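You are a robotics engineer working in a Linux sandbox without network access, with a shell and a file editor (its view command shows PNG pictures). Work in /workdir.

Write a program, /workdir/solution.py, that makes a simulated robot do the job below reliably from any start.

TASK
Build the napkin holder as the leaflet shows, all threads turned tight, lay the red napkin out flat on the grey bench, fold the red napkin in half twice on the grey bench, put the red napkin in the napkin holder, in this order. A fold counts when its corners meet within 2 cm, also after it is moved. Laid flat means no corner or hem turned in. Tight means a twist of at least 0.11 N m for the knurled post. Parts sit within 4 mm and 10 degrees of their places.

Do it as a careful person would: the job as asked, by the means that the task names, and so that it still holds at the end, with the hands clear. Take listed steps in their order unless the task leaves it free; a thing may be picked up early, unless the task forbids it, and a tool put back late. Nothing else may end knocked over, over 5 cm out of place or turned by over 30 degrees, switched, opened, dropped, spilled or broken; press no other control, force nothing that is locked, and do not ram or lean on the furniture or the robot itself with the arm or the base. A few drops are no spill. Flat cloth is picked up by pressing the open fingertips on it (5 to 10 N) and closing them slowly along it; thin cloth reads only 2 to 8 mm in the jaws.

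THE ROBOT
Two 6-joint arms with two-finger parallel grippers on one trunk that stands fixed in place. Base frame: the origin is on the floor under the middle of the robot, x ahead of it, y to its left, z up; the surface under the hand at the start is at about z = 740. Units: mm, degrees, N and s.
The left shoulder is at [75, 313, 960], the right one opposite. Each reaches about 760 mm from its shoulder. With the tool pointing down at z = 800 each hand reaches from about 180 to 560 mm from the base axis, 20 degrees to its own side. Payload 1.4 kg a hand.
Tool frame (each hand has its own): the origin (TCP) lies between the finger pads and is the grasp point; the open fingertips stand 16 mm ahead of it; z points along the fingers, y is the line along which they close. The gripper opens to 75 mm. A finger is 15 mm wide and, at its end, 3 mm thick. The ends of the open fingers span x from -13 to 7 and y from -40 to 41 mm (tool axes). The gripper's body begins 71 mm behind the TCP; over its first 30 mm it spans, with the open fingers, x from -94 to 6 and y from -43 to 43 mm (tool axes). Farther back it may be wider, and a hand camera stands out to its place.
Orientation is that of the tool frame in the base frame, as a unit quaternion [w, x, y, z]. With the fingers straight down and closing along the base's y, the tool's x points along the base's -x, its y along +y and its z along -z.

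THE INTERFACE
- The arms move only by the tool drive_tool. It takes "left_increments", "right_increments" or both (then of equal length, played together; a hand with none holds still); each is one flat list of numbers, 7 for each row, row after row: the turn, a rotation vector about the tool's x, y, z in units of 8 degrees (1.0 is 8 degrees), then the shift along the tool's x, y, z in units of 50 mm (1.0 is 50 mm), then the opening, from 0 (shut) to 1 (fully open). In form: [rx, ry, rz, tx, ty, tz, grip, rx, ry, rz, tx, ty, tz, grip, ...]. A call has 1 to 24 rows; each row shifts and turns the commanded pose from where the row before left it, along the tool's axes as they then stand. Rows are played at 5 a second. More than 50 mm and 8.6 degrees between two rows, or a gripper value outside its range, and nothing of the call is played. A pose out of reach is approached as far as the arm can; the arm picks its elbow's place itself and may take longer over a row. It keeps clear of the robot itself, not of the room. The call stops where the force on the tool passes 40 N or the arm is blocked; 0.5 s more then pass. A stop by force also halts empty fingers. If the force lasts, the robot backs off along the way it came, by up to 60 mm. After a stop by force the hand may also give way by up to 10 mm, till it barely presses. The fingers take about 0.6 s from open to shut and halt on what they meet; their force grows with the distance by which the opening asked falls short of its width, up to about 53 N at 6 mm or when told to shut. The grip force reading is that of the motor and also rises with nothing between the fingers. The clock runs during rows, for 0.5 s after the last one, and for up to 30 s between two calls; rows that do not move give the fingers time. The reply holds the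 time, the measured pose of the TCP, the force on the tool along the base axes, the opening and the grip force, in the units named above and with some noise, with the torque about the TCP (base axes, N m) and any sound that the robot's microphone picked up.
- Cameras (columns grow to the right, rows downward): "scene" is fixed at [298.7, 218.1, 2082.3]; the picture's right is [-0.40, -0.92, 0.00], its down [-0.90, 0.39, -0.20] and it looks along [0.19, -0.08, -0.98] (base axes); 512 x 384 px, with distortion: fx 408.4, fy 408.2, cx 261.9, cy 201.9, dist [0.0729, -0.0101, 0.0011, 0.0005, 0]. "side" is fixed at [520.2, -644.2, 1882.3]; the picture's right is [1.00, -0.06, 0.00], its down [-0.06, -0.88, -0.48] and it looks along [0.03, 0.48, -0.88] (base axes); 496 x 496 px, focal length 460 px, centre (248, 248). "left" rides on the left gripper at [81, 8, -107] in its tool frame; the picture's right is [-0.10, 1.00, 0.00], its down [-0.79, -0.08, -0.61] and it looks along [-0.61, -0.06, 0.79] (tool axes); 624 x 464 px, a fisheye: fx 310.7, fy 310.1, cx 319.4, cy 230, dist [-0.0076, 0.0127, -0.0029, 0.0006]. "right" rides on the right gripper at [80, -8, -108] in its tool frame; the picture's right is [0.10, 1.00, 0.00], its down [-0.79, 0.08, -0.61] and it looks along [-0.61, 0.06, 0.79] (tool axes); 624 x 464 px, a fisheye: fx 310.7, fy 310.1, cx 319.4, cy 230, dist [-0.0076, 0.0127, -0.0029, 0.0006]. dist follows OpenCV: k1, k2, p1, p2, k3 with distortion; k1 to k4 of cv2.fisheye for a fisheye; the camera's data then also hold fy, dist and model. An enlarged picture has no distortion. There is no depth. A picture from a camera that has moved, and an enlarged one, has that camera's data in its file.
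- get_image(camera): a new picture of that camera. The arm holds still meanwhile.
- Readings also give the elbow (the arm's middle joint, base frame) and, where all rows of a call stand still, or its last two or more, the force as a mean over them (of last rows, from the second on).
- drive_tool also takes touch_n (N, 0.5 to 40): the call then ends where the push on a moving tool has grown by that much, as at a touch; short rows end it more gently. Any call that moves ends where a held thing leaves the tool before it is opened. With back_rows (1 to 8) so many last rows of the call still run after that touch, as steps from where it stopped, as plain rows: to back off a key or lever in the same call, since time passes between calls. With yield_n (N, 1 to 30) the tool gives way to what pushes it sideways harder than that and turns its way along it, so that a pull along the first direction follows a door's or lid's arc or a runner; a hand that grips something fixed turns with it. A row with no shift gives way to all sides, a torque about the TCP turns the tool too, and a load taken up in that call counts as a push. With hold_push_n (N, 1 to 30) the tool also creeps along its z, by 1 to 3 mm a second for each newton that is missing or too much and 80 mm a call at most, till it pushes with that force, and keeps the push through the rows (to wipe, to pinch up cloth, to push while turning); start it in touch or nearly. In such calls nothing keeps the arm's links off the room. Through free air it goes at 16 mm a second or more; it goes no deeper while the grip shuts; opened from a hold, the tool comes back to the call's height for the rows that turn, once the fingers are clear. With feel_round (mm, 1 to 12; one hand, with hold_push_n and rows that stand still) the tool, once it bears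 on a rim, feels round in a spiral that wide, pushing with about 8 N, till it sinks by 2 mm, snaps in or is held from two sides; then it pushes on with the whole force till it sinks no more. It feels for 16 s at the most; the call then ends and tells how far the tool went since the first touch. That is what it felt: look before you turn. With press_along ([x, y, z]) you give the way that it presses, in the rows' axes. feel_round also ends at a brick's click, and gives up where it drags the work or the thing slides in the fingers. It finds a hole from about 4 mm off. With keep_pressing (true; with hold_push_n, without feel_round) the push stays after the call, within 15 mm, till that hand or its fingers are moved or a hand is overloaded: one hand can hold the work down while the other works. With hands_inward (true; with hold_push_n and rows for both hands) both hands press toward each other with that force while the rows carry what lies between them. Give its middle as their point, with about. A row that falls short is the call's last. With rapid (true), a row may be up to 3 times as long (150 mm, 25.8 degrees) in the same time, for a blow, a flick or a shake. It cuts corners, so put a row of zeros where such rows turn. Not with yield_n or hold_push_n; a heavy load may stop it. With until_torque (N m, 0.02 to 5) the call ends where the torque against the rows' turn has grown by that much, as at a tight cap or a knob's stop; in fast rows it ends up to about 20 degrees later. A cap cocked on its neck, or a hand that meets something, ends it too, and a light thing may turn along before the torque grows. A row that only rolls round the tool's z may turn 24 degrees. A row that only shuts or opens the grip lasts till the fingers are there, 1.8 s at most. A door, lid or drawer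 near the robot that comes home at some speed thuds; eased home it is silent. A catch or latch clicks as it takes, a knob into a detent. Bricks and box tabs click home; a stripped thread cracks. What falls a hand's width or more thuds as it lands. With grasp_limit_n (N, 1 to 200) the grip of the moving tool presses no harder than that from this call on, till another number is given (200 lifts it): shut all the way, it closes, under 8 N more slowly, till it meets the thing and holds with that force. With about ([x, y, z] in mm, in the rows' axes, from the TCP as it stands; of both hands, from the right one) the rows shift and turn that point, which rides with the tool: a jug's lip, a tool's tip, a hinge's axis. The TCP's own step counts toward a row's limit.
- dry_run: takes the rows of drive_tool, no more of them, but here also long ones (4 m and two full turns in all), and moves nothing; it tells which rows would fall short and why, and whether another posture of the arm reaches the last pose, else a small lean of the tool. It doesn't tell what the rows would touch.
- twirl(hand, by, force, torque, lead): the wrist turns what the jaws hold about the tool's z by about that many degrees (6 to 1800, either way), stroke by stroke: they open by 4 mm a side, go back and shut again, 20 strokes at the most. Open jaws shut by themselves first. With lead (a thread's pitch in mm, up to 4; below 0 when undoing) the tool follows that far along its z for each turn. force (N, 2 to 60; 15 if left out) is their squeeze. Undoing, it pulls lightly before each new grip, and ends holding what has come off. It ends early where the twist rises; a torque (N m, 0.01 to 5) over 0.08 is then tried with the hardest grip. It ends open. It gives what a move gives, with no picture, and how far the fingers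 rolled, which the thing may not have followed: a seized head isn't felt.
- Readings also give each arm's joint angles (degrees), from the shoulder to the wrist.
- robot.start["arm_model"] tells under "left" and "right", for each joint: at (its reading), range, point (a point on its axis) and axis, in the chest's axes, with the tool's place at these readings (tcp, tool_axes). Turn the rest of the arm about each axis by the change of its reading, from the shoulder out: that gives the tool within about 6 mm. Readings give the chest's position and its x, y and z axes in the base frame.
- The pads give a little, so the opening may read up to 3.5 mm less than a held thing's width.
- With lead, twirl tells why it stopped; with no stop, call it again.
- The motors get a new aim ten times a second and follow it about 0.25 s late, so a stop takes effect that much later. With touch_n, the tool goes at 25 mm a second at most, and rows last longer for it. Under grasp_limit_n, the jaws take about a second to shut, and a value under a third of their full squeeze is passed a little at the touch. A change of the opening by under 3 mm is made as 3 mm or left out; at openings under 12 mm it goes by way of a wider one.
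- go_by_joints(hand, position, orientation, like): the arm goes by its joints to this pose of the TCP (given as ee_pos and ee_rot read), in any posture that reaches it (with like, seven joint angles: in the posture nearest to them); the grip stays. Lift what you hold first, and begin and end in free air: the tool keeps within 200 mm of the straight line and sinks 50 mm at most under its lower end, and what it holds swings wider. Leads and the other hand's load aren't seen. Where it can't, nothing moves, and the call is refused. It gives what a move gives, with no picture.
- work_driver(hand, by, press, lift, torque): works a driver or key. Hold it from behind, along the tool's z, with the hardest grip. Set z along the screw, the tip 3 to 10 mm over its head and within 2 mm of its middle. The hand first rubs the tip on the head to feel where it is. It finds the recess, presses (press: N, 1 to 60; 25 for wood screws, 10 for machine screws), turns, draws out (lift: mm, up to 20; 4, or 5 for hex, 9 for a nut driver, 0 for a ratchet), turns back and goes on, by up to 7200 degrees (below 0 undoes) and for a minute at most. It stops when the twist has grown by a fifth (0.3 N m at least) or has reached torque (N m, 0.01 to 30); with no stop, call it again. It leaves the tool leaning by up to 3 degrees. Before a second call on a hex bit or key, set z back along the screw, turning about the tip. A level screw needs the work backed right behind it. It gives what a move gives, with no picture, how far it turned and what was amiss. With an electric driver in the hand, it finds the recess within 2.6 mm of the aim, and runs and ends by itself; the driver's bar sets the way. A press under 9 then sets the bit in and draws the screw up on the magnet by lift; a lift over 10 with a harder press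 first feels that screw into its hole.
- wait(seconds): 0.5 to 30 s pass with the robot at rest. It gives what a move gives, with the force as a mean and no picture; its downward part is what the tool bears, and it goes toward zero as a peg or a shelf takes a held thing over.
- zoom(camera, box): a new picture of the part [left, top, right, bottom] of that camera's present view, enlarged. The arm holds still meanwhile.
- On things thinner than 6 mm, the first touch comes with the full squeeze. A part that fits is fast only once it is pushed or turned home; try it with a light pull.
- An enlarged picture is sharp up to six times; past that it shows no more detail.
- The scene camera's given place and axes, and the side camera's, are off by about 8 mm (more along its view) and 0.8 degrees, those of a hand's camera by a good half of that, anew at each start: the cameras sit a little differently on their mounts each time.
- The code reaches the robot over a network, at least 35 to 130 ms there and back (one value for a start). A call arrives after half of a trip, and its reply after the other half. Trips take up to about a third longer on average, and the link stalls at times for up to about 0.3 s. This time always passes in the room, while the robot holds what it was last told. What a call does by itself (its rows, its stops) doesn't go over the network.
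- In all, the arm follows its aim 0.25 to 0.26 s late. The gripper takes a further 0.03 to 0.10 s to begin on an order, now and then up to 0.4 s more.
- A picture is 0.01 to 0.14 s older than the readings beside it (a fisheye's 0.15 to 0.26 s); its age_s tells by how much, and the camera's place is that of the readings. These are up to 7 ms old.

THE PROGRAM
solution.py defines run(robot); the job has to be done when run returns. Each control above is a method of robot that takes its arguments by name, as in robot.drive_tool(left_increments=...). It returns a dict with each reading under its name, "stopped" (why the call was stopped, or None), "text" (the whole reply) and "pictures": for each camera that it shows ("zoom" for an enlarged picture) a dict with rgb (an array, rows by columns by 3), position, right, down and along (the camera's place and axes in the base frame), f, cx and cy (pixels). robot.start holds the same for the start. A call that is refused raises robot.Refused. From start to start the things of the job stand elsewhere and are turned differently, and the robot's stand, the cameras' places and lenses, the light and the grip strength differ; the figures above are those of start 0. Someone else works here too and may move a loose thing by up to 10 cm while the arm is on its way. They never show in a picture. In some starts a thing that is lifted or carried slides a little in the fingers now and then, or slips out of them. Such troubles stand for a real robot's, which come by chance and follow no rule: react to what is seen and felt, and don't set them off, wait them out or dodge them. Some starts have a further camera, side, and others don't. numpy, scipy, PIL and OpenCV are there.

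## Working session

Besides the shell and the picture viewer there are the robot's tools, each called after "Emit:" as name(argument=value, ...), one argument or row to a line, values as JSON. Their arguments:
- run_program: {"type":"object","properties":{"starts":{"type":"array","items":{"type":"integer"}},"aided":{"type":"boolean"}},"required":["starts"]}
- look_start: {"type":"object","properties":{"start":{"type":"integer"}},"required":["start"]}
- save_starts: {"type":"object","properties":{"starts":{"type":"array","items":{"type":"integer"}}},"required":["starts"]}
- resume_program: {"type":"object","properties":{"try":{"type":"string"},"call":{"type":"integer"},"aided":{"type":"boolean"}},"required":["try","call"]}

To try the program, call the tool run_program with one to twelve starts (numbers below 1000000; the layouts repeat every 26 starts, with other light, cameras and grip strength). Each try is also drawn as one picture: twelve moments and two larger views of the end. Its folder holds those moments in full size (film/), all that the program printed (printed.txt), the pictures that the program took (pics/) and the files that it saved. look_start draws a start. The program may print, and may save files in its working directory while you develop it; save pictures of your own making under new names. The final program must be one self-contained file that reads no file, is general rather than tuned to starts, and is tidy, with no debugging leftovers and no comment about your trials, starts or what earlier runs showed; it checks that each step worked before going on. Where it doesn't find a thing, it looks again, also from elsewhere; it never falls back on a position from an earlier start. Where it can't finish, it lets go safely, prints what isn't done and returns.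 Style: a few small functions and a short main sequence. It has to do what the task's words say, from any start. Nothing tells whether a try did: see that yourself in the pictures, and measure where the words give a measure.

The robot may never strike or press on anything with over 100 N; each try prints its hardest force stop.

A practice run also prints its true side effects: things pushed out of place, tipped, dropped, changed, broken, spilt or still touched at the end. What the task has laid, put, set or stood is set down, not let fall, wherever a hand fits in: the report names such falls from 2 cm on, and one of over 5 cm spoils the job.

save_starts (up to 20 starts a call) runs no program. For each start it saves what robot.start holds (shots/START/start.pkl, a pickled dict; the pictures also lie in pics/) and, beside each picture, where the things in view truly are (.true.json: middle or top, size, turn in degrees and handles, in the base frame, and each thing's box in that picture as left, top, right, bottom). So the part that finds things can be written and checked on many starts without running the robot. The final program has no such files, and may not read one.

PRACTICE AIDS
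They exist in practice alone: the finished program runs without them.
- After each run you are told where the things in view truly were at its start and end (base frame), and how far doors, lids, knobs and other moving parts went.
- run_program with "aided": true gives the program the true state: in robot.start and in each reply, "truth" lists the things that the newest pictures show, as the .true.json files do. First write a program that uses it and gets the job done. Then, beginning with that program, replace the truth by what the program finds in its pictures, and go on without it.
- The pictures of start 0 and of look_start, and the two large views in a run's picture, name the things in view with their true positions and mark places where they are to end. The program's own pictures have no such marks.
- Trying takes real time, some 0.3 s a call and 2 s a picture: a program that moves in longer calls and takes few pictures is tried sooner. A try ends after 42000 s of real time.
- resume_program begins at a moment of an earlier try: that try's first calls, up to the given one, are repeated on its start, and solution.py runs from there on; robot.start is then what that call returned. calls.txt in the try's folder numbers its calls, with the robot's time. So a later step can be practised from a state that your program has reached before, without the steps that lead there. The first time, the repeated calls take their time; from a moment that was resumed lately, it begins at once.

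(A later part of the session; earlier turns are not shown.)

```bash
cd /workdir && cat src/h_handling.py
```

```text
# ---------------------------------------------------------------- carrying the napkin
# Pinches hold the ends of a ridge. A ridge's pose has y along the ridge and x toward the cloth that trails.

PINCH_OPENING = 42.0
HEM_INSET, SIDE_INSET = 7.0 + PINCH_OPENING / 2, 11.0  # from the hems to the middle of a pinch, along and across its closing way
PLEAT, JAM = 1.1, 4.5  # closer jaws hold no pleat, and wider ones have jammed on a pleat with a flat top
LEANS = np.arange(0, 101, 2.5)

# Where a ridge goes as the hanging cloth is pulled out: back and up from its last place, and the fingers' lean toward the cloth.
# It waits at the hang, goes through the swing at a stop per row, and slowly through the touchdown. Then the jaws open by `parting`.
# `rise` gives the shares of the way to the hang that are gone at half height, at full height, and later.
Pull = collections.namedtuple("Pull", "hang swing touchdown parting rise", defaults=[(0.2, 0.4, 0.7)])
HEM_PULL = Pull([(359, 355, 40), (359, 335, 40)], [(231, 297, 36), (124, 202, 25), (39, 91, 12)], [(-10, 44, 7), (-20, 29, 5), (-10, 10, 3), (0, 2, 0)], 55)
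ROUGH_PULL = Pull([(290, 372, 0), (290, 352, 0)], [(175, 325, 0), (80, 240, -5), (22, 130, -12), (5, 50, -15)], [(0, 13, -15)], 55)
FOLD_PULL = Pull([(245, 208, 22), (245, 188, 22)], [(165, 168, 22), (100, 100, 24), (58, 46, 27)], [(28, 17, 30), (0, 10, 30)], 18)
STOW_PULL = Pull([(174, 228, 18), (176, 196, 18), (203, 190, 18)], [(130, 165, 18), (70, 100, 17), (34, 46, 16)], [(12, 17, 15), (0, 8, 14)], 18, (0.05, 0.15, 0.6))


def within_reach(hand, tools, most=14.0, slack=5.0):
    """The tool poses, leaning outward about the fingertips as far as the reach needs, by `most` from one to the next."""
    tips = tools[:, :3, 3] + tools[:, :3, :3] @ FINGERTIPS
    axes = unit(np.cross((tips - shoulder(hand.side)) * [1, 1, 0], Z))

    def leant(leans):
        turns = Rotation.from_rotvec((axes * leans[..., None]).reshape(-1, 3), degrees=True).as_matrix()
        out = np.tile(tools, (len(leans), 1, 1, 1))
        out[..., :3, :3] = turns.reshape(len(leans), -1, 3, 3) @ tools[:, :3, :3]
        out[..., :3, 3] = tips - out[..., :3, :3] @ FINGERTIPS
        return out

    room = hand.slack(leant(LEANS[:, None]))
    need = LEANS[np.argmax(room >= np.minimum(slack, room.max(0)), 0)]
    order = np.arange(len(need))
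    return leant((need - most * np.abs(order[:, None] - order)).max(1)[None])[0], need


def sweep(rig, stops, step=30.0, **options):
    """Move hands together through poses, given as equally long lists."""
    paths = {hand: [] for hand in stops}
    last = {hand: hand.aim for hand in stops}
    for goals in zip(*stops.values()):
        count = max(len(hand.line(goal, step, last[hand])) for hand, goal in zip(stops, goals))
        for hand, goal in zip(stops, goals):
            paths[hand] += [(blend(last[hand], goal, (i + 1) / count), hand.opening) for i in range(count)]
            last[hand] = goal
    return rig.drive(paths, **options)


def bench_room(room, points, overhang=0.0):
    """How far points of the bench top are from its edges and from the things on it."""
    edges = (BENCH_SIZE / 2 + overhang - np.abs(carry(inv(room.bench), points)[..., :2])).min(-1)
    things = room.clutter + [Block(room.holder, (HOLDER_HALF, HOLDER_HALF, 99)), Block(room.board, (*BOARD_HALF, 99))]
    return np.min([edges] + [block.distance(points) for block in things], 0)


def part_gap(room, tools, widths):
    """How near a hand that goes through poses comes to the parts that stand in the holder."""
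    balls = place_balls(tools, np.concatenate([hand_balls(width) for width in widths]))
    balls = np.linspace(balls[:-1], balls[1:], 4)
    balls = balls[within(balls[..., :3], room.holder, HOLDER_HALF + 50) & (balls @ [0, 0, 1, -1] < BENCH_Z + 95)]
    return min(((block.distance(balls[:, :3]) - balls[:, 3]).min(initial=99) for part in room.parts for block in part.blocks()), default=99)


def free_place(room, size, yaw, wanted, overhang=0.0):
    """A place for a rectangle of cloth, clear of other things and near a wanted point."""
    spots = carry(turn(Z, yaw), box(*(np.linspace(-s / 2, s / 2, 11) for s in size), (0,)))
    middles = box(np.arange(300, 620, 10), np.arange(-200, 240, 10), (CLOTH_Z,))
    margins = bench_room(room, middles[:, None] + spots, overhang).min(1)
    scores = np.minimum(margins, 18 + margins / 10) - norm((middles[:, :2] - wanted) * [0.15, 0.05])
    return flat_pose(*middles[scores.argmax(), :2], yaw, CLOTH_Z)


# `skew` is that of the cloth there, to the ridge. An exact pinch is aimed by the hand's camera, and an even one has to draw in both sides alike.
# `tilt` lowers the finger that stands ahead on the closing way. At a brim the fingers lean outward with their straight sides to the cloth,
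# so as to take nothing but the lower layer's hem.
Pinch = collections.namedtuple("Pinch", "place closing cost skew exact even opening press tilt drift brim leans",
                               defaults=(0.0, 0.0, True, False, PINCH_OPENING, 12.0, 1.5, 0.0, False, (0, 10, 20, 27, 38)))


class Carry:
    """A way for the hands to take the napkin by a ridge and bring that through `stops`. `pinches` gives the choices for each of its ends."""

    roll = 0.0  # the fingers' lean toward the cloth as they take it
    berth = 7.0  # the least distance to keep from the holder's parts

    def __init__(self, room, pinches, inward, widest=0.0):
        self.room, self.grips, self.cost = room, {}, np.inf
        places = np.array([choices[0].place for choices in pinches])
        if len(places) == 2:
            inward = square_to(places[1] - places[0]) * np.sign(square_to(places[1] - places[0]) @ inward)
        self.start = flat_pose(*places.mean(0), heading(inward), level(room, places.mean(0)))
        self.span = self.width = norm(places[-1] - places[0])
        self.widest = max(widest, self.span) * (len(places) - 1)
        self.pinches = {np.sign(square_to(inward) @ (choices[0].place - places.mean(0))): choices for choices in pinches}
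        self.shifts = dict.fromkeys(room.rig.hands, 0.0)

    def tools(self, hand, sign, pinch, grip, span):
        righting = swivel(Z, -pinch.skew * np.clip(np.arange(len(self.stops) - 1) / 2, 0, 1))
        tools, leans = within_reach(hand, moved(self.stops[1:] @ shift(y=sign * span / 2) @ righting @ grip, self.shifts[hand]))
        return np.r_[[self.start @ shift(y=sign * self.span / 2) @ turn(Y, -self.roll) @ grip], tools], leans

    def ways(self, hand, sign, most=9):
        """The cheapest ways in which a hand can carry one end: (cost, tool poses, pinch, grip)."""
        found, outward = [], sign * self.start[:3, 1]
        options = [(pinch.cost + (lean / 13) ** 2, pinch, flat_pose(*pinch.place, heading(pinch.closing), level(self.room, pinch.place) + abs(lean) / 10)
                    @ turn(X, lean) @ turn(Z, yaw) @ DOWN @ pose(-FINGERTIPS))
                   for pinch in self.pinches[sign] for lean in {*pinch.leans, *np.negative(pinch.leans)} for yaw in (90, -90)]
        options = [(cost + max(0, 280 - self.span) * max(0, 0.45 + outward @ tool[:3, 2]) / 4 * abs(sign), pinch, tool)
                   for cost, pinch, tool in options if not pinch.brim or (outward @ tool[:3, [0, 2]]).max() < 0]
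        for cost, pinch, tool in sorted(options, key=lambda option: option[0]):
            if len(found) < most and hand.slack(tool) > 2.5:
                grip = inv(self.start @ shift(y=sign * self.span / 2)) @ tool
                paths, leans = zip(*[self.tools(hand, sign, pinch, grip, span) for span in {self.span, self.widest}])
                tools, leans = np.concatenate(paths), np.concatenate(leans)
                margin = hand.slack(tools).min()
                if margin > 1:
                    margin = min(margin, self.room.clearance(hand, moved(tools, (8 + self.roll / 3) * Z), pinch.opening, other=False)[0],
                                 self.room.clearance(hand, moved(tools[1:], 8 * Z), self.parting, other=False).min(),
                                 trunk_gap(hand, hand.pushing(tools[0], -pinch.press * Z, FINGERTIPS), hand_balls(pinch.opening)) + 11)
                if margin > 1:
                    gaps = [part_gap(self.room, np.array([moved(tools[0], 30 * Z), tools[0]]), (0, pinch.opening))]
                    margin = min(margin, 1 + (min(gaps + [part_gap(self.room, path, (0, self.parting)) for path in paths]) - self.berth) / 3)
                if margin > 1:
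                    found.append((cost + leans.max() / 6 + leans[-1] / 4 + 2 * max(0, 5 - margin), tools, pinch, grip))
        return found

    def plan(self, hand=None):
        """Choose the grips, for both hands or for the given one; the cost stays infinite where there are none."""
        hands = [hand] if hand else self.room.rig.hands
        signs = [0] if hand else [hand.side * np.sign(self.stops[:, 1, 1].sum()) for hand in hands]
        for ways in sorted(itertools.product(*map(self.ways, hands, signs)), key=lambda ways: sum(way[0] for way in ways)):
            cost = sum(way[0] for way in ways)
            if cost < self.cost and len(ways) == 2:
                gap = min(arms_apart(dict(zip(hands, tools))) for tools in zip(ways[0][1], ways[1][1]))
                cost += np.inf if gap < 6 else max(0, 20 - gap) / 3
            if cost < self.cost:
                self.cost, self.grips = cost, {hand: (sign, *way[2:]) for hand, sign, way in zip(hands, signs, ways)}
        return self

    def turned(self, way):
        """Where a direction of the napkin points after the move."""
        return turn(Z, heading(self.stops[-1, :3, 1]) - heading(self.start[:3, 1]))[:2, :2] @ way

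    def paths(self, first, last=None):
        return {hand: self.tools(hand, *grip, self.width)[0][first:last] for hand, grip in self.grips.items()}

    def approach(self, cloth, openings):
        """Bring the hands over their places, and see that the napkin still lies there."""
        require(self.grips, "the hands cannot reach the napkin")
        for hand, path in self.paths(0, 1).items():
            travel(self.room, hand, moved(backed(path[0], 25), 25 * Z), openings[hand])
        require(lies_still(self.room, cloth), "the napkin has been moved")


class Drape(Carry):
    """Pinch the napkin, lift it till it hangs, and pull it out on the bench. As the jaws open, the trailing finger stands still."""

    def __init__(self, room, pinches, inward, end, pull, widest=0.0):
        super().__init__(room, pinches, inward, widest)
        self.end, self.pull, self.parting = end, pull, pull.parting
        back, height, lean = pull.hang[0]
        lift = [blend(self.start, end @ shift(back), share) @ shift(z=z) @ turn(Y, -share * lean)
                for share, z in zip((0, 0, *pull.rise, 1), (0, 50, 0.55 * height, *[height + 25] * 3))]
        lay = [end @ shift(x, 0, z) @ turn(Y, -lean) for x, z, lean in pull.hang + pull.swing + pull.touchdown]
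        self.stops = np.array(lift + lay + [lay[-1] @ shift(-pull.parting / 2, 0, z) for z in (0, 70)])

    def held(self):
        return all(hand.width > PLEAT for hand in self.grips)

    def take(self, cloth):
        """Returns by how much the hands' own cameras corrected their places, or nothing if a hand has no hold."""
        return take_pleats(self.room.rig, cloth, {hand: (path[0], self.grips[hand][1]) for hand, path in self.paths(0, 1).items()})

    def through(self, first, last, step):
        """Go through stops; where the robot halts on the way, go on from the next one."""
        hand = next(iter(self.grips))
        for _ in range(3):
            if not sweep(self.room.rig, self.paths(first, last), step):
                break
            path = self.paths(first, last)[hand]
            first += min(len(path) - 1, norm(path[:, :3, 3] - at(hand.pose)).argmin() + 1)

    def play(self, cloth):
        rig, (swing, landing) = self.room.rig, 6 + np.cumsum((len(self.pull.hang), len(self.pull.swing)))
        self.approach(cloth, {hand: grip[1].opening for hand, grip in self.grips.items()})
        shifts = self.take(cloth)
        require(shifts, "a pinch did not take")
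        self.shifts = shifts
        self.through(1, 6, 40)
        if self.widest > self.span and self.held():
            self.stretch()
        self.through(6, 7, 30)
        rig.update(rig.robot.wait(seconds=1.0))
        watch_hang(self)
        self.through(7, swing, 15)
        for hand in self.grips:
            hand.catch_up()
        rig.drive({hand: [(tool, 0) for tool in path] for hand, path in self.paths(swing, landing).items()}, rapid=True)
        self.through(landing, -2, 14)
        print("   down", [hand.width for hand in self.grips])
        self.leave()

    def stretch(self):
        """Move the hands apart till the soft arms begin to lag, as the cloth between them comes taut."""
        left, right = self.room.rig.hands
        lags = [norm(at(left.aim) - at(right.aim)) - norm(at(left.pose) - at(right.pose))]
        while self.width < self.widest and self.held() and lags[-1] < min(lags) + 7:
            self.width = min(self.width + 12, self.widest)
            sweep(self.room.rig, self.paths(5, 6))
            lags.append(norm(at(left.aim) - at(right.aim)) - norm(at(left.pose) - at(right.pose)))
        self.width -= max(0, lags[-1] - min(lags) - 5)

    def leave(self):
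        rig, paths, shares = self.room.rig, self.paths(-3), np.linspace(0, 1, 2 + self.parting // 15)[1:]
        opening = {hand: [(blend(*path[:2], share), share * self.parting) for share in shares] for hand, path in paths.items()}
        rising = {hand: [(blend(*path[1:], share), self.parting) for share in (0, 0.35, 1)] for hand, path in paths.items()}
        if rig.drive({hand: opening[hand] + rising[hand] for hand in paths}):
            rig.drive({hand: rising[hand][:1] * 3 + rising[hand] for hand in paths})
        rig.drive({hand: [(path[-1], max(self.parting, PINCH_OPENING))] * 2 for hand, path in paths.items()})


class Tweak(Drape):
    """Pinch the upper layer of the folded napkin beside the crease, and draw it back a little over the lower one."""

    parting = 30

    def __init__(self, room, pinches):
        Carry.__init__(self, room, [[pinch] for pinch in pinches], pinches[0].closing)
        self.stops = np.array([self.start @ shift(x, 0, z) for x, z in ((0, 0), (4, 6), (-11, 4), (-11, 50))])

    def play(self, cloth):
        self.approach(cloth, {hand: grip[1].opening for hand, grip in self.grips.items()})
        self.shifts = self.take(cloth)
        require(self.shifts, "a pinch did not take")
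        self.through(1, 2, 10)
        self.room.rig.settle({hand: path[0] for hand, path in self.paths(1, 2).items()}, 2.0, 1)
        watch_pinch(self.room.rig, 'pulled')
        self.leave()


class Scoop(Drape):
    """Take a folded napkin by its last fold: the lower finger skims the bench and gets under the fold as the jaws shut."""

    roll, berth = 28.0, 1.0
    bite = ((-8, 30), (-2, 26), (4, 20), (8, 14), (10, 0), (10, 0), (10, 0))  # the lower fingertip's way from the fold, and the opening

    def take(self, cloth):
        rig, paths, shifts = self.room.rig, self.paths(0, 1), dict.fromkeys(self.grips, np.zeros(3))

        def tool(hand, ahead, opening, rise):
            return moved(paths[hand][0], self.start[:3, :3] @ (ahead * X + turn(Y, -self.roll)[:3, 0] * max(opening, 3) / 2 + rise * Z) + shifts[hand])

        hovers = lambda: {hand: tool(hand, *self.bite[0], 10) for hand in paths}
        sweep(rig, {hand: [hover] for hand, hover in hovers().items()}, 20)
        rig.settle(hovers(), 2.0, 1)
        shifts = {hand: seen_shift(hand, cloth, self.grips[hand][1], shifts[hand]) for hand in paths}
        rig.settle(hovers(), 1.3, 3)
        lags = {hand: at(hand.aim) - at(hover) for hand, hover in hovers().items()}
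        rig.drive({hand: [(hand.pushing(moved(tool(hand, *self.bite[0], rise), lags[hand]), -force * Z, FINGERTIPS), hand.opening)
                          for rise, force in ((6, 0), (3, 0), (1, 1), (0, 3), (0, 4))] for hand in paths})
        watch_pinch(rig, 'before')
        floors = {hand: np.clip((carry(hand.pose, FINGERTIPS) - carry(tool(hand, *self.bite[0], 0), FINGERTIPS))[2], -4, 9) for hand in paths}
        print("   floors", [(carry(hand.pose, FINGERTIPS) - carry(tool(hand, *self.bite[0], 0), FINGERTIPS), hand.force.round()) for hand in paths])
        push = 2 * self.start[:3, 0] - 4 * Z
        rows = {hand: [(hand.pushing(moved(tool(hand, *step, floors[hand]), lags[hand]), push, FINGERTIPS), step[1]) for step in self.bite] for hand in paths}
        stop = rig.drive(rows)
        if stop:
            rig.drive({hand: rows[hand][-4:] for hand in paths})
        wait_for_squeeze(rig, paths)
        print("   scooped", stop and stop[:60], [hand.width for hand in paths], [(carry(hand.pose, FINGERTIPS) - carry(tool(hand, *self.bite[-1], floors[hand]), FINGERTIPS), hand.force.round()) for hand in paths])
        watch_pinch(rig, 'shut')
        self.shifts, bites = shifts, {hand: [moved(hand.pose, 4 * Z)] for hand in paths}
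        if self.held():
            self.through(1, 2, 25)
        if not self.held():
            sweep(rig, bites, 15)
        return shifts if self.held() else {}


class Slide(Carry):
    """Press a fingertip of each hand on the napkin at two spots, and move these on the bench: both by a motion, or apart till they are `widest`."""

    parting = 0

    def __init__(self, room, spots, motion=np.eye(4), widest=0.0):
        along = unit(spots[1] - spots[0])
        pinches = [[Pinch(spot, turn(Z, by)[:2, :2] @ along, opening=0, press=6) for by in range(0, 180, 30)] for spot in spots]
        super().__init__(room, pinches, square_to(along), widest)
        shares = np.linspace(0, 1, 2 + int(apart(self.start, motion @ self.start)[1] / 5))
        self.stops = np.array([blend(self.start, motion @ self.start, share) for share in shares])

    def play(self, cloth):
        rig, paths = self.room.rig, self.paths(0)
        self.approach(cloth, dict.fromkeys(paths, 0))
        for width in np.arange(self.widest, self.span, -8)[::-1]:
            self.width = width
            paths = {hand: [*paths[hand], *path] for hand, path in self.paths(-1).items()}
        sweep(rig, {hand: [moved(path[0], 6 * Z)] for hand, path in paths.items()}, 20)
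        rig.settle({hand: moved(path[0], 6 * Z) for hand, path in paths.items()}, 2.0, 1)

        def pressed(hand, index, by, share=1.0):
            return hand.pushing(moved(paths[hand][index], by), -share * self.grips[hand][1].press * Z, FINGERTIPS), 0

        steps = [(0, 3 * Z, 0), (0, 0, 0), (0, 0, 0.3), (0, 0, 0.7), *((i, 0) for i in range(len(paths[rig.left])))]
        if not rig.drive({hand: [pressed(hand, *step) for step in steps] for hand in paths}):
            lags = {hand: np.clip(carry(path[-1], FINGERTIPS) - carry(hand.pose, FINGERTIPS), -18, 18) * [1, 1, 0] for hand, path in paths.items()}
            print("   lags", [lag.round() for lag in lags.values()])
            rig.drive({hand: [pressed(hand, -1, share * lag) for share in (0.5, 1)] for hand, lag in lags.items()})
        sweep(rig, {hand: [moved(hand.pose, rise * Z) for rise in (0, 10, 50)] for hand in paths}, 20)


class Iron(Carry):
    """Flatten a corner that has curled up: one finger pins the cloth while the other opens over the curl. A small arch then bends it the other way."""

    parting = 32
    # The jaws' way out toward the corner, their rise, press and opening, and the tilt that lifts the outer finger.
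    strokes = ([(0, 0, force, 0, 8) for force in (0, 4, 8)] + [(width / 2, width / 14, 8, width, 8) for width in (12, 18, 23, 27, 27)]
               + [(13.5, 1, 8, 27, 4)] + [(13.5, 0, 12, width, 0) for width in (27, 27, 22, 17, 13, 13, 13, 17, 22, 27, 31, 31)])

    def __init__(self, room, tip):
        inward = unit(tip.ways.sum(0))
        super().__init__(room, [[Pinch(tip.place + 34 * inward, inward, opening=self.parting)]], inward)
        self.stops = np.array([self.start, self.start @ shift(-14)])

    def play(self, cloth):
        self.approach(cloth, dict.fromkeys(self.grips, 0))
        (hand, (tool, _)), = self.paths(0).items()
        hand.go(moved(tool, 24 * Z), 20)
        hand.settle(moved(tool, 24 * Z + seen_shift(hand, cloth, self.grips[hand][1], 0 * Z)), 1.5, 4)
        rest, outward = moved(hand.aim, -24 * Z), -self.start[:3, 0]
        self.room.rig.drive({hand: [(hand.pushing(moved(tilted(rest, -outward[:2], tilt), way * outward + rise * Z), -force * Z, FINGERTIPS), width)
                                    for way, rise, force, width, tilt in [(0, 10, 0, 0, 4), *self.strokes]]})
        sweep(self.room.rig, {hand: [moved(hand.pose, rise * Z) for rise in (0, 10, 50)]}, 20)


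def tilted(tool, way, by):
    """The tool with the finger that stands ahead on a way lowered."""
    return tool @ pose(FINGERTIPS) @ turn(X, by * np.sign(tool[:2, 1] @ way)) @ pose(-FINGERTIPS)


def take_pleats(rig, cloth, targets):
    """Pinch, and pinch anew where the jaws are empty, jammed, or off the middle that they are to hold; returns the corrections of all hands, or of none."""
    shifts, tilts = dict.fromkeys(targets, np.zeros(3)), {hand: pinch.tilt for hand, (_, pinch) in targets.items()}
    deeper = dict(shifts)
    for other_tilt in (3.0, 0.0, 1.5, 1.5):
        pinches = {hand: pinch for hand, (_, pinch) in targets.items()}
        tools = {hand: moved(tilted(tool, pinch.closing, tilts[hand]), 8 * Z + deeper[hand]) for hand, (tool, pinch) in targets.items()}
        sweep(rig, {hand: [moved(tool, shifts[hand])] for hand, tool in tools.items()}, 20)
        rig.settle({hand: moved(tool, shifts[hand]) for hand, tool in tools.items()}, 2.0, 1)
        shifts.update({hand: seen_shift(hand, cloth, pinch, shifts[hand]) for hand, pinch in pinches.items() if pinch.exact})
        for hand, tool in tools.items():
            shifts[hand] = next((share * shifts[hand] for share in (1, 0.7, 0.4) if hand.slack(moved(tool, share * shifts[hand])) > 0), 0 * Z)
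        rig.settle({hand: moved(tool, shifts[hand]) for hand, tool in tools.items()}, 1.3, 3)
        watch_pinch(rig, 'before')
        press_and_close(rig, pinches)
        watch_pinch(rig, 'shut')
        for hand, pinch in pinches.items():
            miss = off_middle(hand, cloth, pinch) if pinch.even and hand.width > PLEAT else 0.0
            print("   pinched", hand.name, "tilt", round(tilts[hand], 1), "width", hand.width, *["miss", round(miss, 1)] * pinch.even)
            tilts[hand] = tilts[hand] - np.clip(miss / 7, -1.3, 1.3) if pinch.even else other_tilt
            if hand.width > PLEAT and (not pinch.even or abs(miss) < 7.5 and hand.width < JAM):
                del targets[hand]
            elif pinch.even and hand.width <= PLEAT:
                deeper[hand] = deeper[hand] + 3 * np.r_[unit(cloth.centre - pinch.place), 0]
        if not targets:
            return {hand: shifts[hand] + deeper[hand] for hand in shifts}
        if all(pinch.even for pinch in pinches.values()):
            press_and_open(rig, {hand: pinches[hand] for hand in targets})
        else:
            let_go(rig, {hand: pinches[hand].opening for hand in targets}, 6)
    return {}


def press_through(rig, rests, pinches, steps):
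    """Press the fingertips on the cloth by shares of the full press and at openings, with a jiggle that keeps the joints from sticking."""
    return rig.drive({hand: [(hand.pushing(drifted(rests[hand], pinch, width), -share * pinch.press * Z, FINGERTIPS) @ shift(0.6 * (i % 2)), width)
                             for i, (share, width) in enumerate(steps(hand))] for hand, pinch in pinches.items()})


def drifted(tool, pinch, width):
    return moved(tool, np.r_[pinch.closing, 0] * pinch.drift * (pinch.opening - width) / 2)


def press_and_close(rig, pinches):
    rests = {hand: moved(hand.aim, -9 * Z) for hand in pinches}
    press_through(rig, rests, pinches, lambda hand: [(share, hand.opening) for share in (0, 0.3, 0.6, 1, 1)])
    if press_through(rig, rests, pinches, lambda hand: [(1, width) for width in (*np.arange(hand.opening, 11, -5)[1:], 0, 0)]):
        press_through(rig, rests, pinches, lambda hand: [(1, hand.width)] * 2 + [(1, 0)] * 3)
    sweep(rig, {hand: [drifted(rest, pinches[hand], 0)] for hand, rest in rests.items()}, 15)
    wait_for_squeeze(rig, pinches)


def press_and_open(rig, pinches):
    """Undo pinches, so that the cloth lies flat again."""
    rests = {hand: hand.aim for hand in pinches}
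    press_through(rig, rests, pinches, lambda hand: [(0.5, width) for width in (0, 0, *np.linspace(12, pinches[hand].opening, 7), pinches[hand].opening)])
    sweep(rig, {hand: [rest, moved(rest, 8 * Z)] for hand, rest in rests.items()}, 15)


def wait_for_squeeze(rig, hands):
    for _ in range(8):
        if any(hand.squeeze < 25 and hand.width > PLEAT for hand in hands):
            rig.update(rig.robot.wait(seconds=0.7))


def let_go(rig, openings, height):
    rig.drive({hand: [(backed(hand.aim, by), width) for by, width in ((6, hand.opening), (6, opening), (6, opening), (height, opening))]
               for hand, opening in openings.items()})
```

```bash
cd /workdir && cat src/g_cloth.py
```

```text
# ---------------------------------------------------------------- seeing the napkin

NAPKIN, DIAGONAL, CLOTH_Z = 375.0, 530.0, BENCH_Z + 2
STRIPES, FIRST_STRIPE, UNEVEN = 50.0, 38.5, 3.7  # from stripe to stripe; from a hem to the first, and how much more or less at opposite hems
# A kink of the outline. `true` is near 1 at a flat corner of the napkin, and `likely` also at one of which just the plain end shows.
Tip = collections.namedtuple("Tip", "place ways angle true likely")
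CURLED = 111.0  # a true corner whose outline is blunter has curled up or under


def redness(logs):
    """High on the napkin, low on its stripes, and about nil on grey and on wood."""
    return logs @ np.float32([1.0, -1.7, 0.7])


def square_to(way):
    return np.array([-way[1], way[0]])


def strip(start, way, steps, aside):
    """Points at steps along a way, each in a row that reaches aside."""
    return start + steps[:, None, None] * way + aside


def stripe_wave(reds, steps):
    """The stripes of a strip as a complex wave, whose angle tells where they lie."""
    profile = reds.mean(1)
    return (profile.mean() - profile) @ np.exp(2j * np.pi * steps / STRIPES)


def wave_shift(wave):
    return np.angle(wave) * STRIPES / (2 * np.pi)


class Cloth:
    """The napkin as it lies in a plan of the bench."""

    def __init__(self, plan, grey):
        self.plan, self.level, cell = plan, plan.points[0, 0, 2], plan.cell
        red = redness(plan.logs - grey)
        self.red = red = (red - np.median(red[plan.seen & (red < 0.2)])) * plan.seen
        strong = cv2.morphologyEx(np.uint8(red > 0.35), cv2.MORPH_OPEN, disc(3 / cell))
        mask = cv2.morphologyEx(strong, cv2.MORPH_CLOSE, disc(16 / cell)) | cv2.dilate(strong, disc(16 / cell)) & (red > 0.08)
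        mask = np.uint8(cv2.GaussianBlur(np.float32(mask), (0, 0), 2 / cell) > 0.7)
        contour = max(cv2.findContours(mask, cv2.RETR_EXTERNAL, cv2.CHAIN_APPROX_NONE)[0], key=cv2.contourArea, default=None)
        require(contour is not None and cv2.contourArea(contour) * cell ** 2 > 8000, "the napkin is not in sight")
        self.mask = cv2.drawContours(np.zeros_like(mask), [contour], 0, 1, -1)
        self.depth = cv2.distanceTransform(self.mask, cv2.DIST_L2, 5) * cell
        self.share = self.mask.sum() * (cell / NAPKIN) ** 2
        self.centre = plan.place(np.argwhere(self.mask).mean(0))
        line = ndimage.gaussian_filter1d(plan.place(contour[:, 0, ::-1]), 1.5, axis=0, mode="wrap")
        gone = np.r_[0, np.cumsum(norm(np.diff(line, axis=0)))]
        self.outline = np.stack([np.interp(np.arange(0, gone[-1]), gone, c) for c in line.T], -1)
        slope = sum(part * cv2.Sobel(cv2.GaussianBlur(red, (0, 0), 1.5 / cell), -1, *order) for part, order in ((1, (0, 1)), (1j, (1, 0))))
        self.weave = slope ** 4 / (np.abs(slope) ** 2 + 1e-6) * (self.depth > 5)

    def read(self, image, points):
        cells = self.plan.cells(points)[..., ::-1]
        return sample(np.float32(image), cells.reshape(len(cells), -1, 2)).reshape(cells.shape[:-1])

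    def squareness(self, where, way):
        """From -1 to 1, how well the stripes in a part of the plan run along and across a direction."""
        weave = self.weave[where]
        return (weave.sum() / complex(*unit(way)) ** 4).real / (np.abs(weave).sum() + 1e-3)

    def tips(self, arm=26):
        ahead, behind = (unit(np.roll(self.outline, s, 0) - self.outline) for s in (-arm, arm))
        angles = np.degrees(np.arccos(np.clip((ahead * behind).sum(1), -1, 1)))
        angles[self.read(self.mask, self.outline + 8 * unit(ahead + behind)) < 0.5] = 180
        return [self.tip(i, angles[i]) for i in np.flatnonzero((angles == ndimage.minimum_filter1d(angles, arm, mode="wrap")) & (angles < 155))]

    def tip(self, index, angle):
        skip = 8 if angle < CURLED else 24
        sides = [np.take(self.outline, index + s * (skip + np.arange(44)), 0, mode="wrap") for s in (1, -1)]
        ways = np.array([unit(side[22:].mean(0) - side[:22].mean(0)) for side in sides])
        bent = max(np.ptp(side @ square_to(way)) for side, way in zip(sides, ways))
        place = sides[0].mean(0) + ways[0] * np.linalg.lstsq(np.c_[ways[0], -ways[1]], sides[1].mean(0) - sides[0].mean(0), rcond=None)[0][0]
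        stripes = self.squareness(norm(self.plan.points[..., :2] - place) < 70, turn(Z, 45)[:2, :2] @ ways.sum(0))
        steps = np.arange(12, 12 + STRIPES)
        tucks = [wave_shift(stripe_wave(self.read(self.red, strip(place, way, steps, steps[::4, None] * other)), steps - FIRST_STRIPE)) for way, other in (ways, ways[::-1])]
        flaws = np.array([abs(ways[0] @ ways[1]) / 0.35, bent / 7, norm(place - self.outline[index]) / (1.5 * skip), (1 - stripes) / 0.7, *np.divide(tucks, 9)])
        true, inside = np.exp(-(flaws ** 4).sum()), self.depth > 2.5
        plain = np.percentile(np.r_[0, self.red[inside & (norm(self.plan.points[..., :2] - self.outline[index]) < 20)]], 8) / np.percentile(self.red[inside], 75)
        return Tip(place if flaws[2] < 0.7 else self.outline[index], ways, angle, true, max(true, 1 / (1 + np.exp(1 + angle / 40 - 4.6 * plain))))

    def rectangle(self):
        """The pose of the smallest rectangle round the napkin, with y along its longer sides, and its size."""
        middle, size, angle = cv2.minAreaRect(np.float32(self.outline))
        return flat_pose(*middle, angle + 90 * (size[0] > size[1])), np.sort(size)

    def side(self, way):
        """The rectangle's axis that is nearest to a direction, its middle, and its half size along that axis."""
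        frame, size = self.rectangle()
        axis = np.abs(way @ frame[:2, :2]).argmax()
        return frame[:2, axis] * np.sign(frame[:2, axis] @ way), at(frame)[:2], size[axis] / 2

    def corner(self, way):
        return self.outline[np.argmax(self.outline @ way)]

    def edge(self, near, outward):
        """Where a line through a point near the outline leaves the napkin."""
        line = near + np.arange(25, -60, -0.5)[:, None] * outward
        return line[np.argmax(self.read(self.mask, line) > 0.5)]

    def bow(self, a, b):
        """How far the outline strays from the straight line between two of its points."""
        return norm(np.linspace(a, b, 24)[:, None] - self.outline).min(1).max()

    def margin(self, way, aside=0.0):
        """How far the top layer's first stripe is from the edge that lies in a direction."""
        (outward, middle, half), steps = self.side(way), np.arange(22, 22 + 2 * STRIPES)
        edge = self.edge(middle + half * outward + aside * square_to(outward), outward)
        reds = self.read(self.red, strip(edge, -outward, steps, np.arange(-15, 16, 3)[:, None] * square_to(outward)))
        return STRIPES + wave_shift(stripe_wave(reds, steps))


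def in_holder(room, places):
    return within(places @ np.eye(2, 3), room.holder, HOLDER_HALF)


def level(room, place):
    """The height of cloth that lies at a place, on the bench or in the holder."""
    return CLOTH_Z + HOLDER_TOP * in_holder(room, place)


def find_napkin(room):
    """Look at the napkin from above, with the hands out of the way."""
    park(room, *room.rig.hands)
    wide = room.rig.overview()
    rough = Cloth(bench_plan(room, wide, CLOTH_Z, 2.0), room.grey)
    low, high = rough.outline.min(0) - 30, rough.outline.max(0) + 30
    near = room.rig.zoom(wide, box(*zip(low, high), (CLOTH_Z,)))
    return Cloth(Plan(near, level(room, rough.centre), low, high, 1.0), room.grey)


def lies_still(room, cloth):
    """Whether no red shows from above beside the place where the napkin lay."""
    plan = bench_plan(room, room.rig.overview(), CLOTH_Z, 3.0)
    red = plan.points[cv2.erode(np.uint8((redness(plan.logs - room.grey) > 0.5) & plan.seen), disc(1)) > 0][:, :2]
    return sum(cv2.pointPolygonTest(np.float32(cloth.outline[::4]), tuple(point), True) < -10 for point in red) * plan.cell ** 2 < 1000


def seen_shift(hand, cloth, pinch, guess, reach=18):
    """How far the hand's own camera finds the cloth round a pinch from where the plan has it. Raised cloth matches less well, and seems
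    to lie farther from the camera; for an even pinch, only the shift along the closing way is then taken."""
    view = hand.picture()
    plan = Plan(view, cloth.level, pinch.place + guess[:2] - 64, pinch.place + guess[:2] + 64, 1.0)
    valid = plan.seen & ~shaded(plan, view, place_balls(hand.pose, hand_balls(hand.width)[:-8]))
    points = np.dstack(np.mgrid[:128 + 2 * reach, :128 + 2 * reach]) + plan.low - reach - guess[:2]
    scores = cv2.matchTemplate(cloth.read(cloth.red, points), cv2.GaussianBlur(redness(plan.logs), (0, 0), 1.5), cv2.TM_CCOEFF_NORMED, mask=np.uint8(valid))
    best = np.unravel_index(np.nan_to_num(scores).argmax(), scores.shape)
    print("   seen", hand.name, reach - np.array(best), scores[best], valid.mean())
    trusted = np.outer(pinch.closing, pinch.closing) if pinch.even and scores[best] < 0.93 else np.eye(2)
    return guess + np.r_[trusted @ (reach - np.array(best)), 0.0] * (scores[best] > (0.96 if pinch.brim and guess.any() else 0.75))


def off_middle(hand, cloth, pinch):
    """By the stripes in the hand's picture, how far along its closing way the shut jaws stand from the cloth's point that was to be pinched."""
    view, tip, steps = hand.picture(), carry(hand.pose, FINGERTIPS)[:2], 27 + hand.width / 2 + np.arange(STRIPES)
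    aside = np.arange(0, 16, 2)[:, None] * square_to(pinch.closing) * np.sign(square_to(pinch.closing) @ (cloth.centre - pinch.place))
    pulls = []
    for way in (pinch.closing, -pinch.closing):
        pixels = view.project(np.pad(strip(tip, way, steps, aside), [(0, 0), (0, 0), (0, 1)], constant_values=CLOTH_Z))
        seen = stripe_wave(redness(np.log(sample(view.rgb, pixels) + 20.0)), steps)
        planned = stripe_wave(cloth.read(cloth.red, strip(pinch.place, way, steps + pinch.opening / 2 - 2, aside)), steps)
        pulls.append(wave_shift(planned / seen))
    return (pulls[0] - pulls[1]) / 2
```

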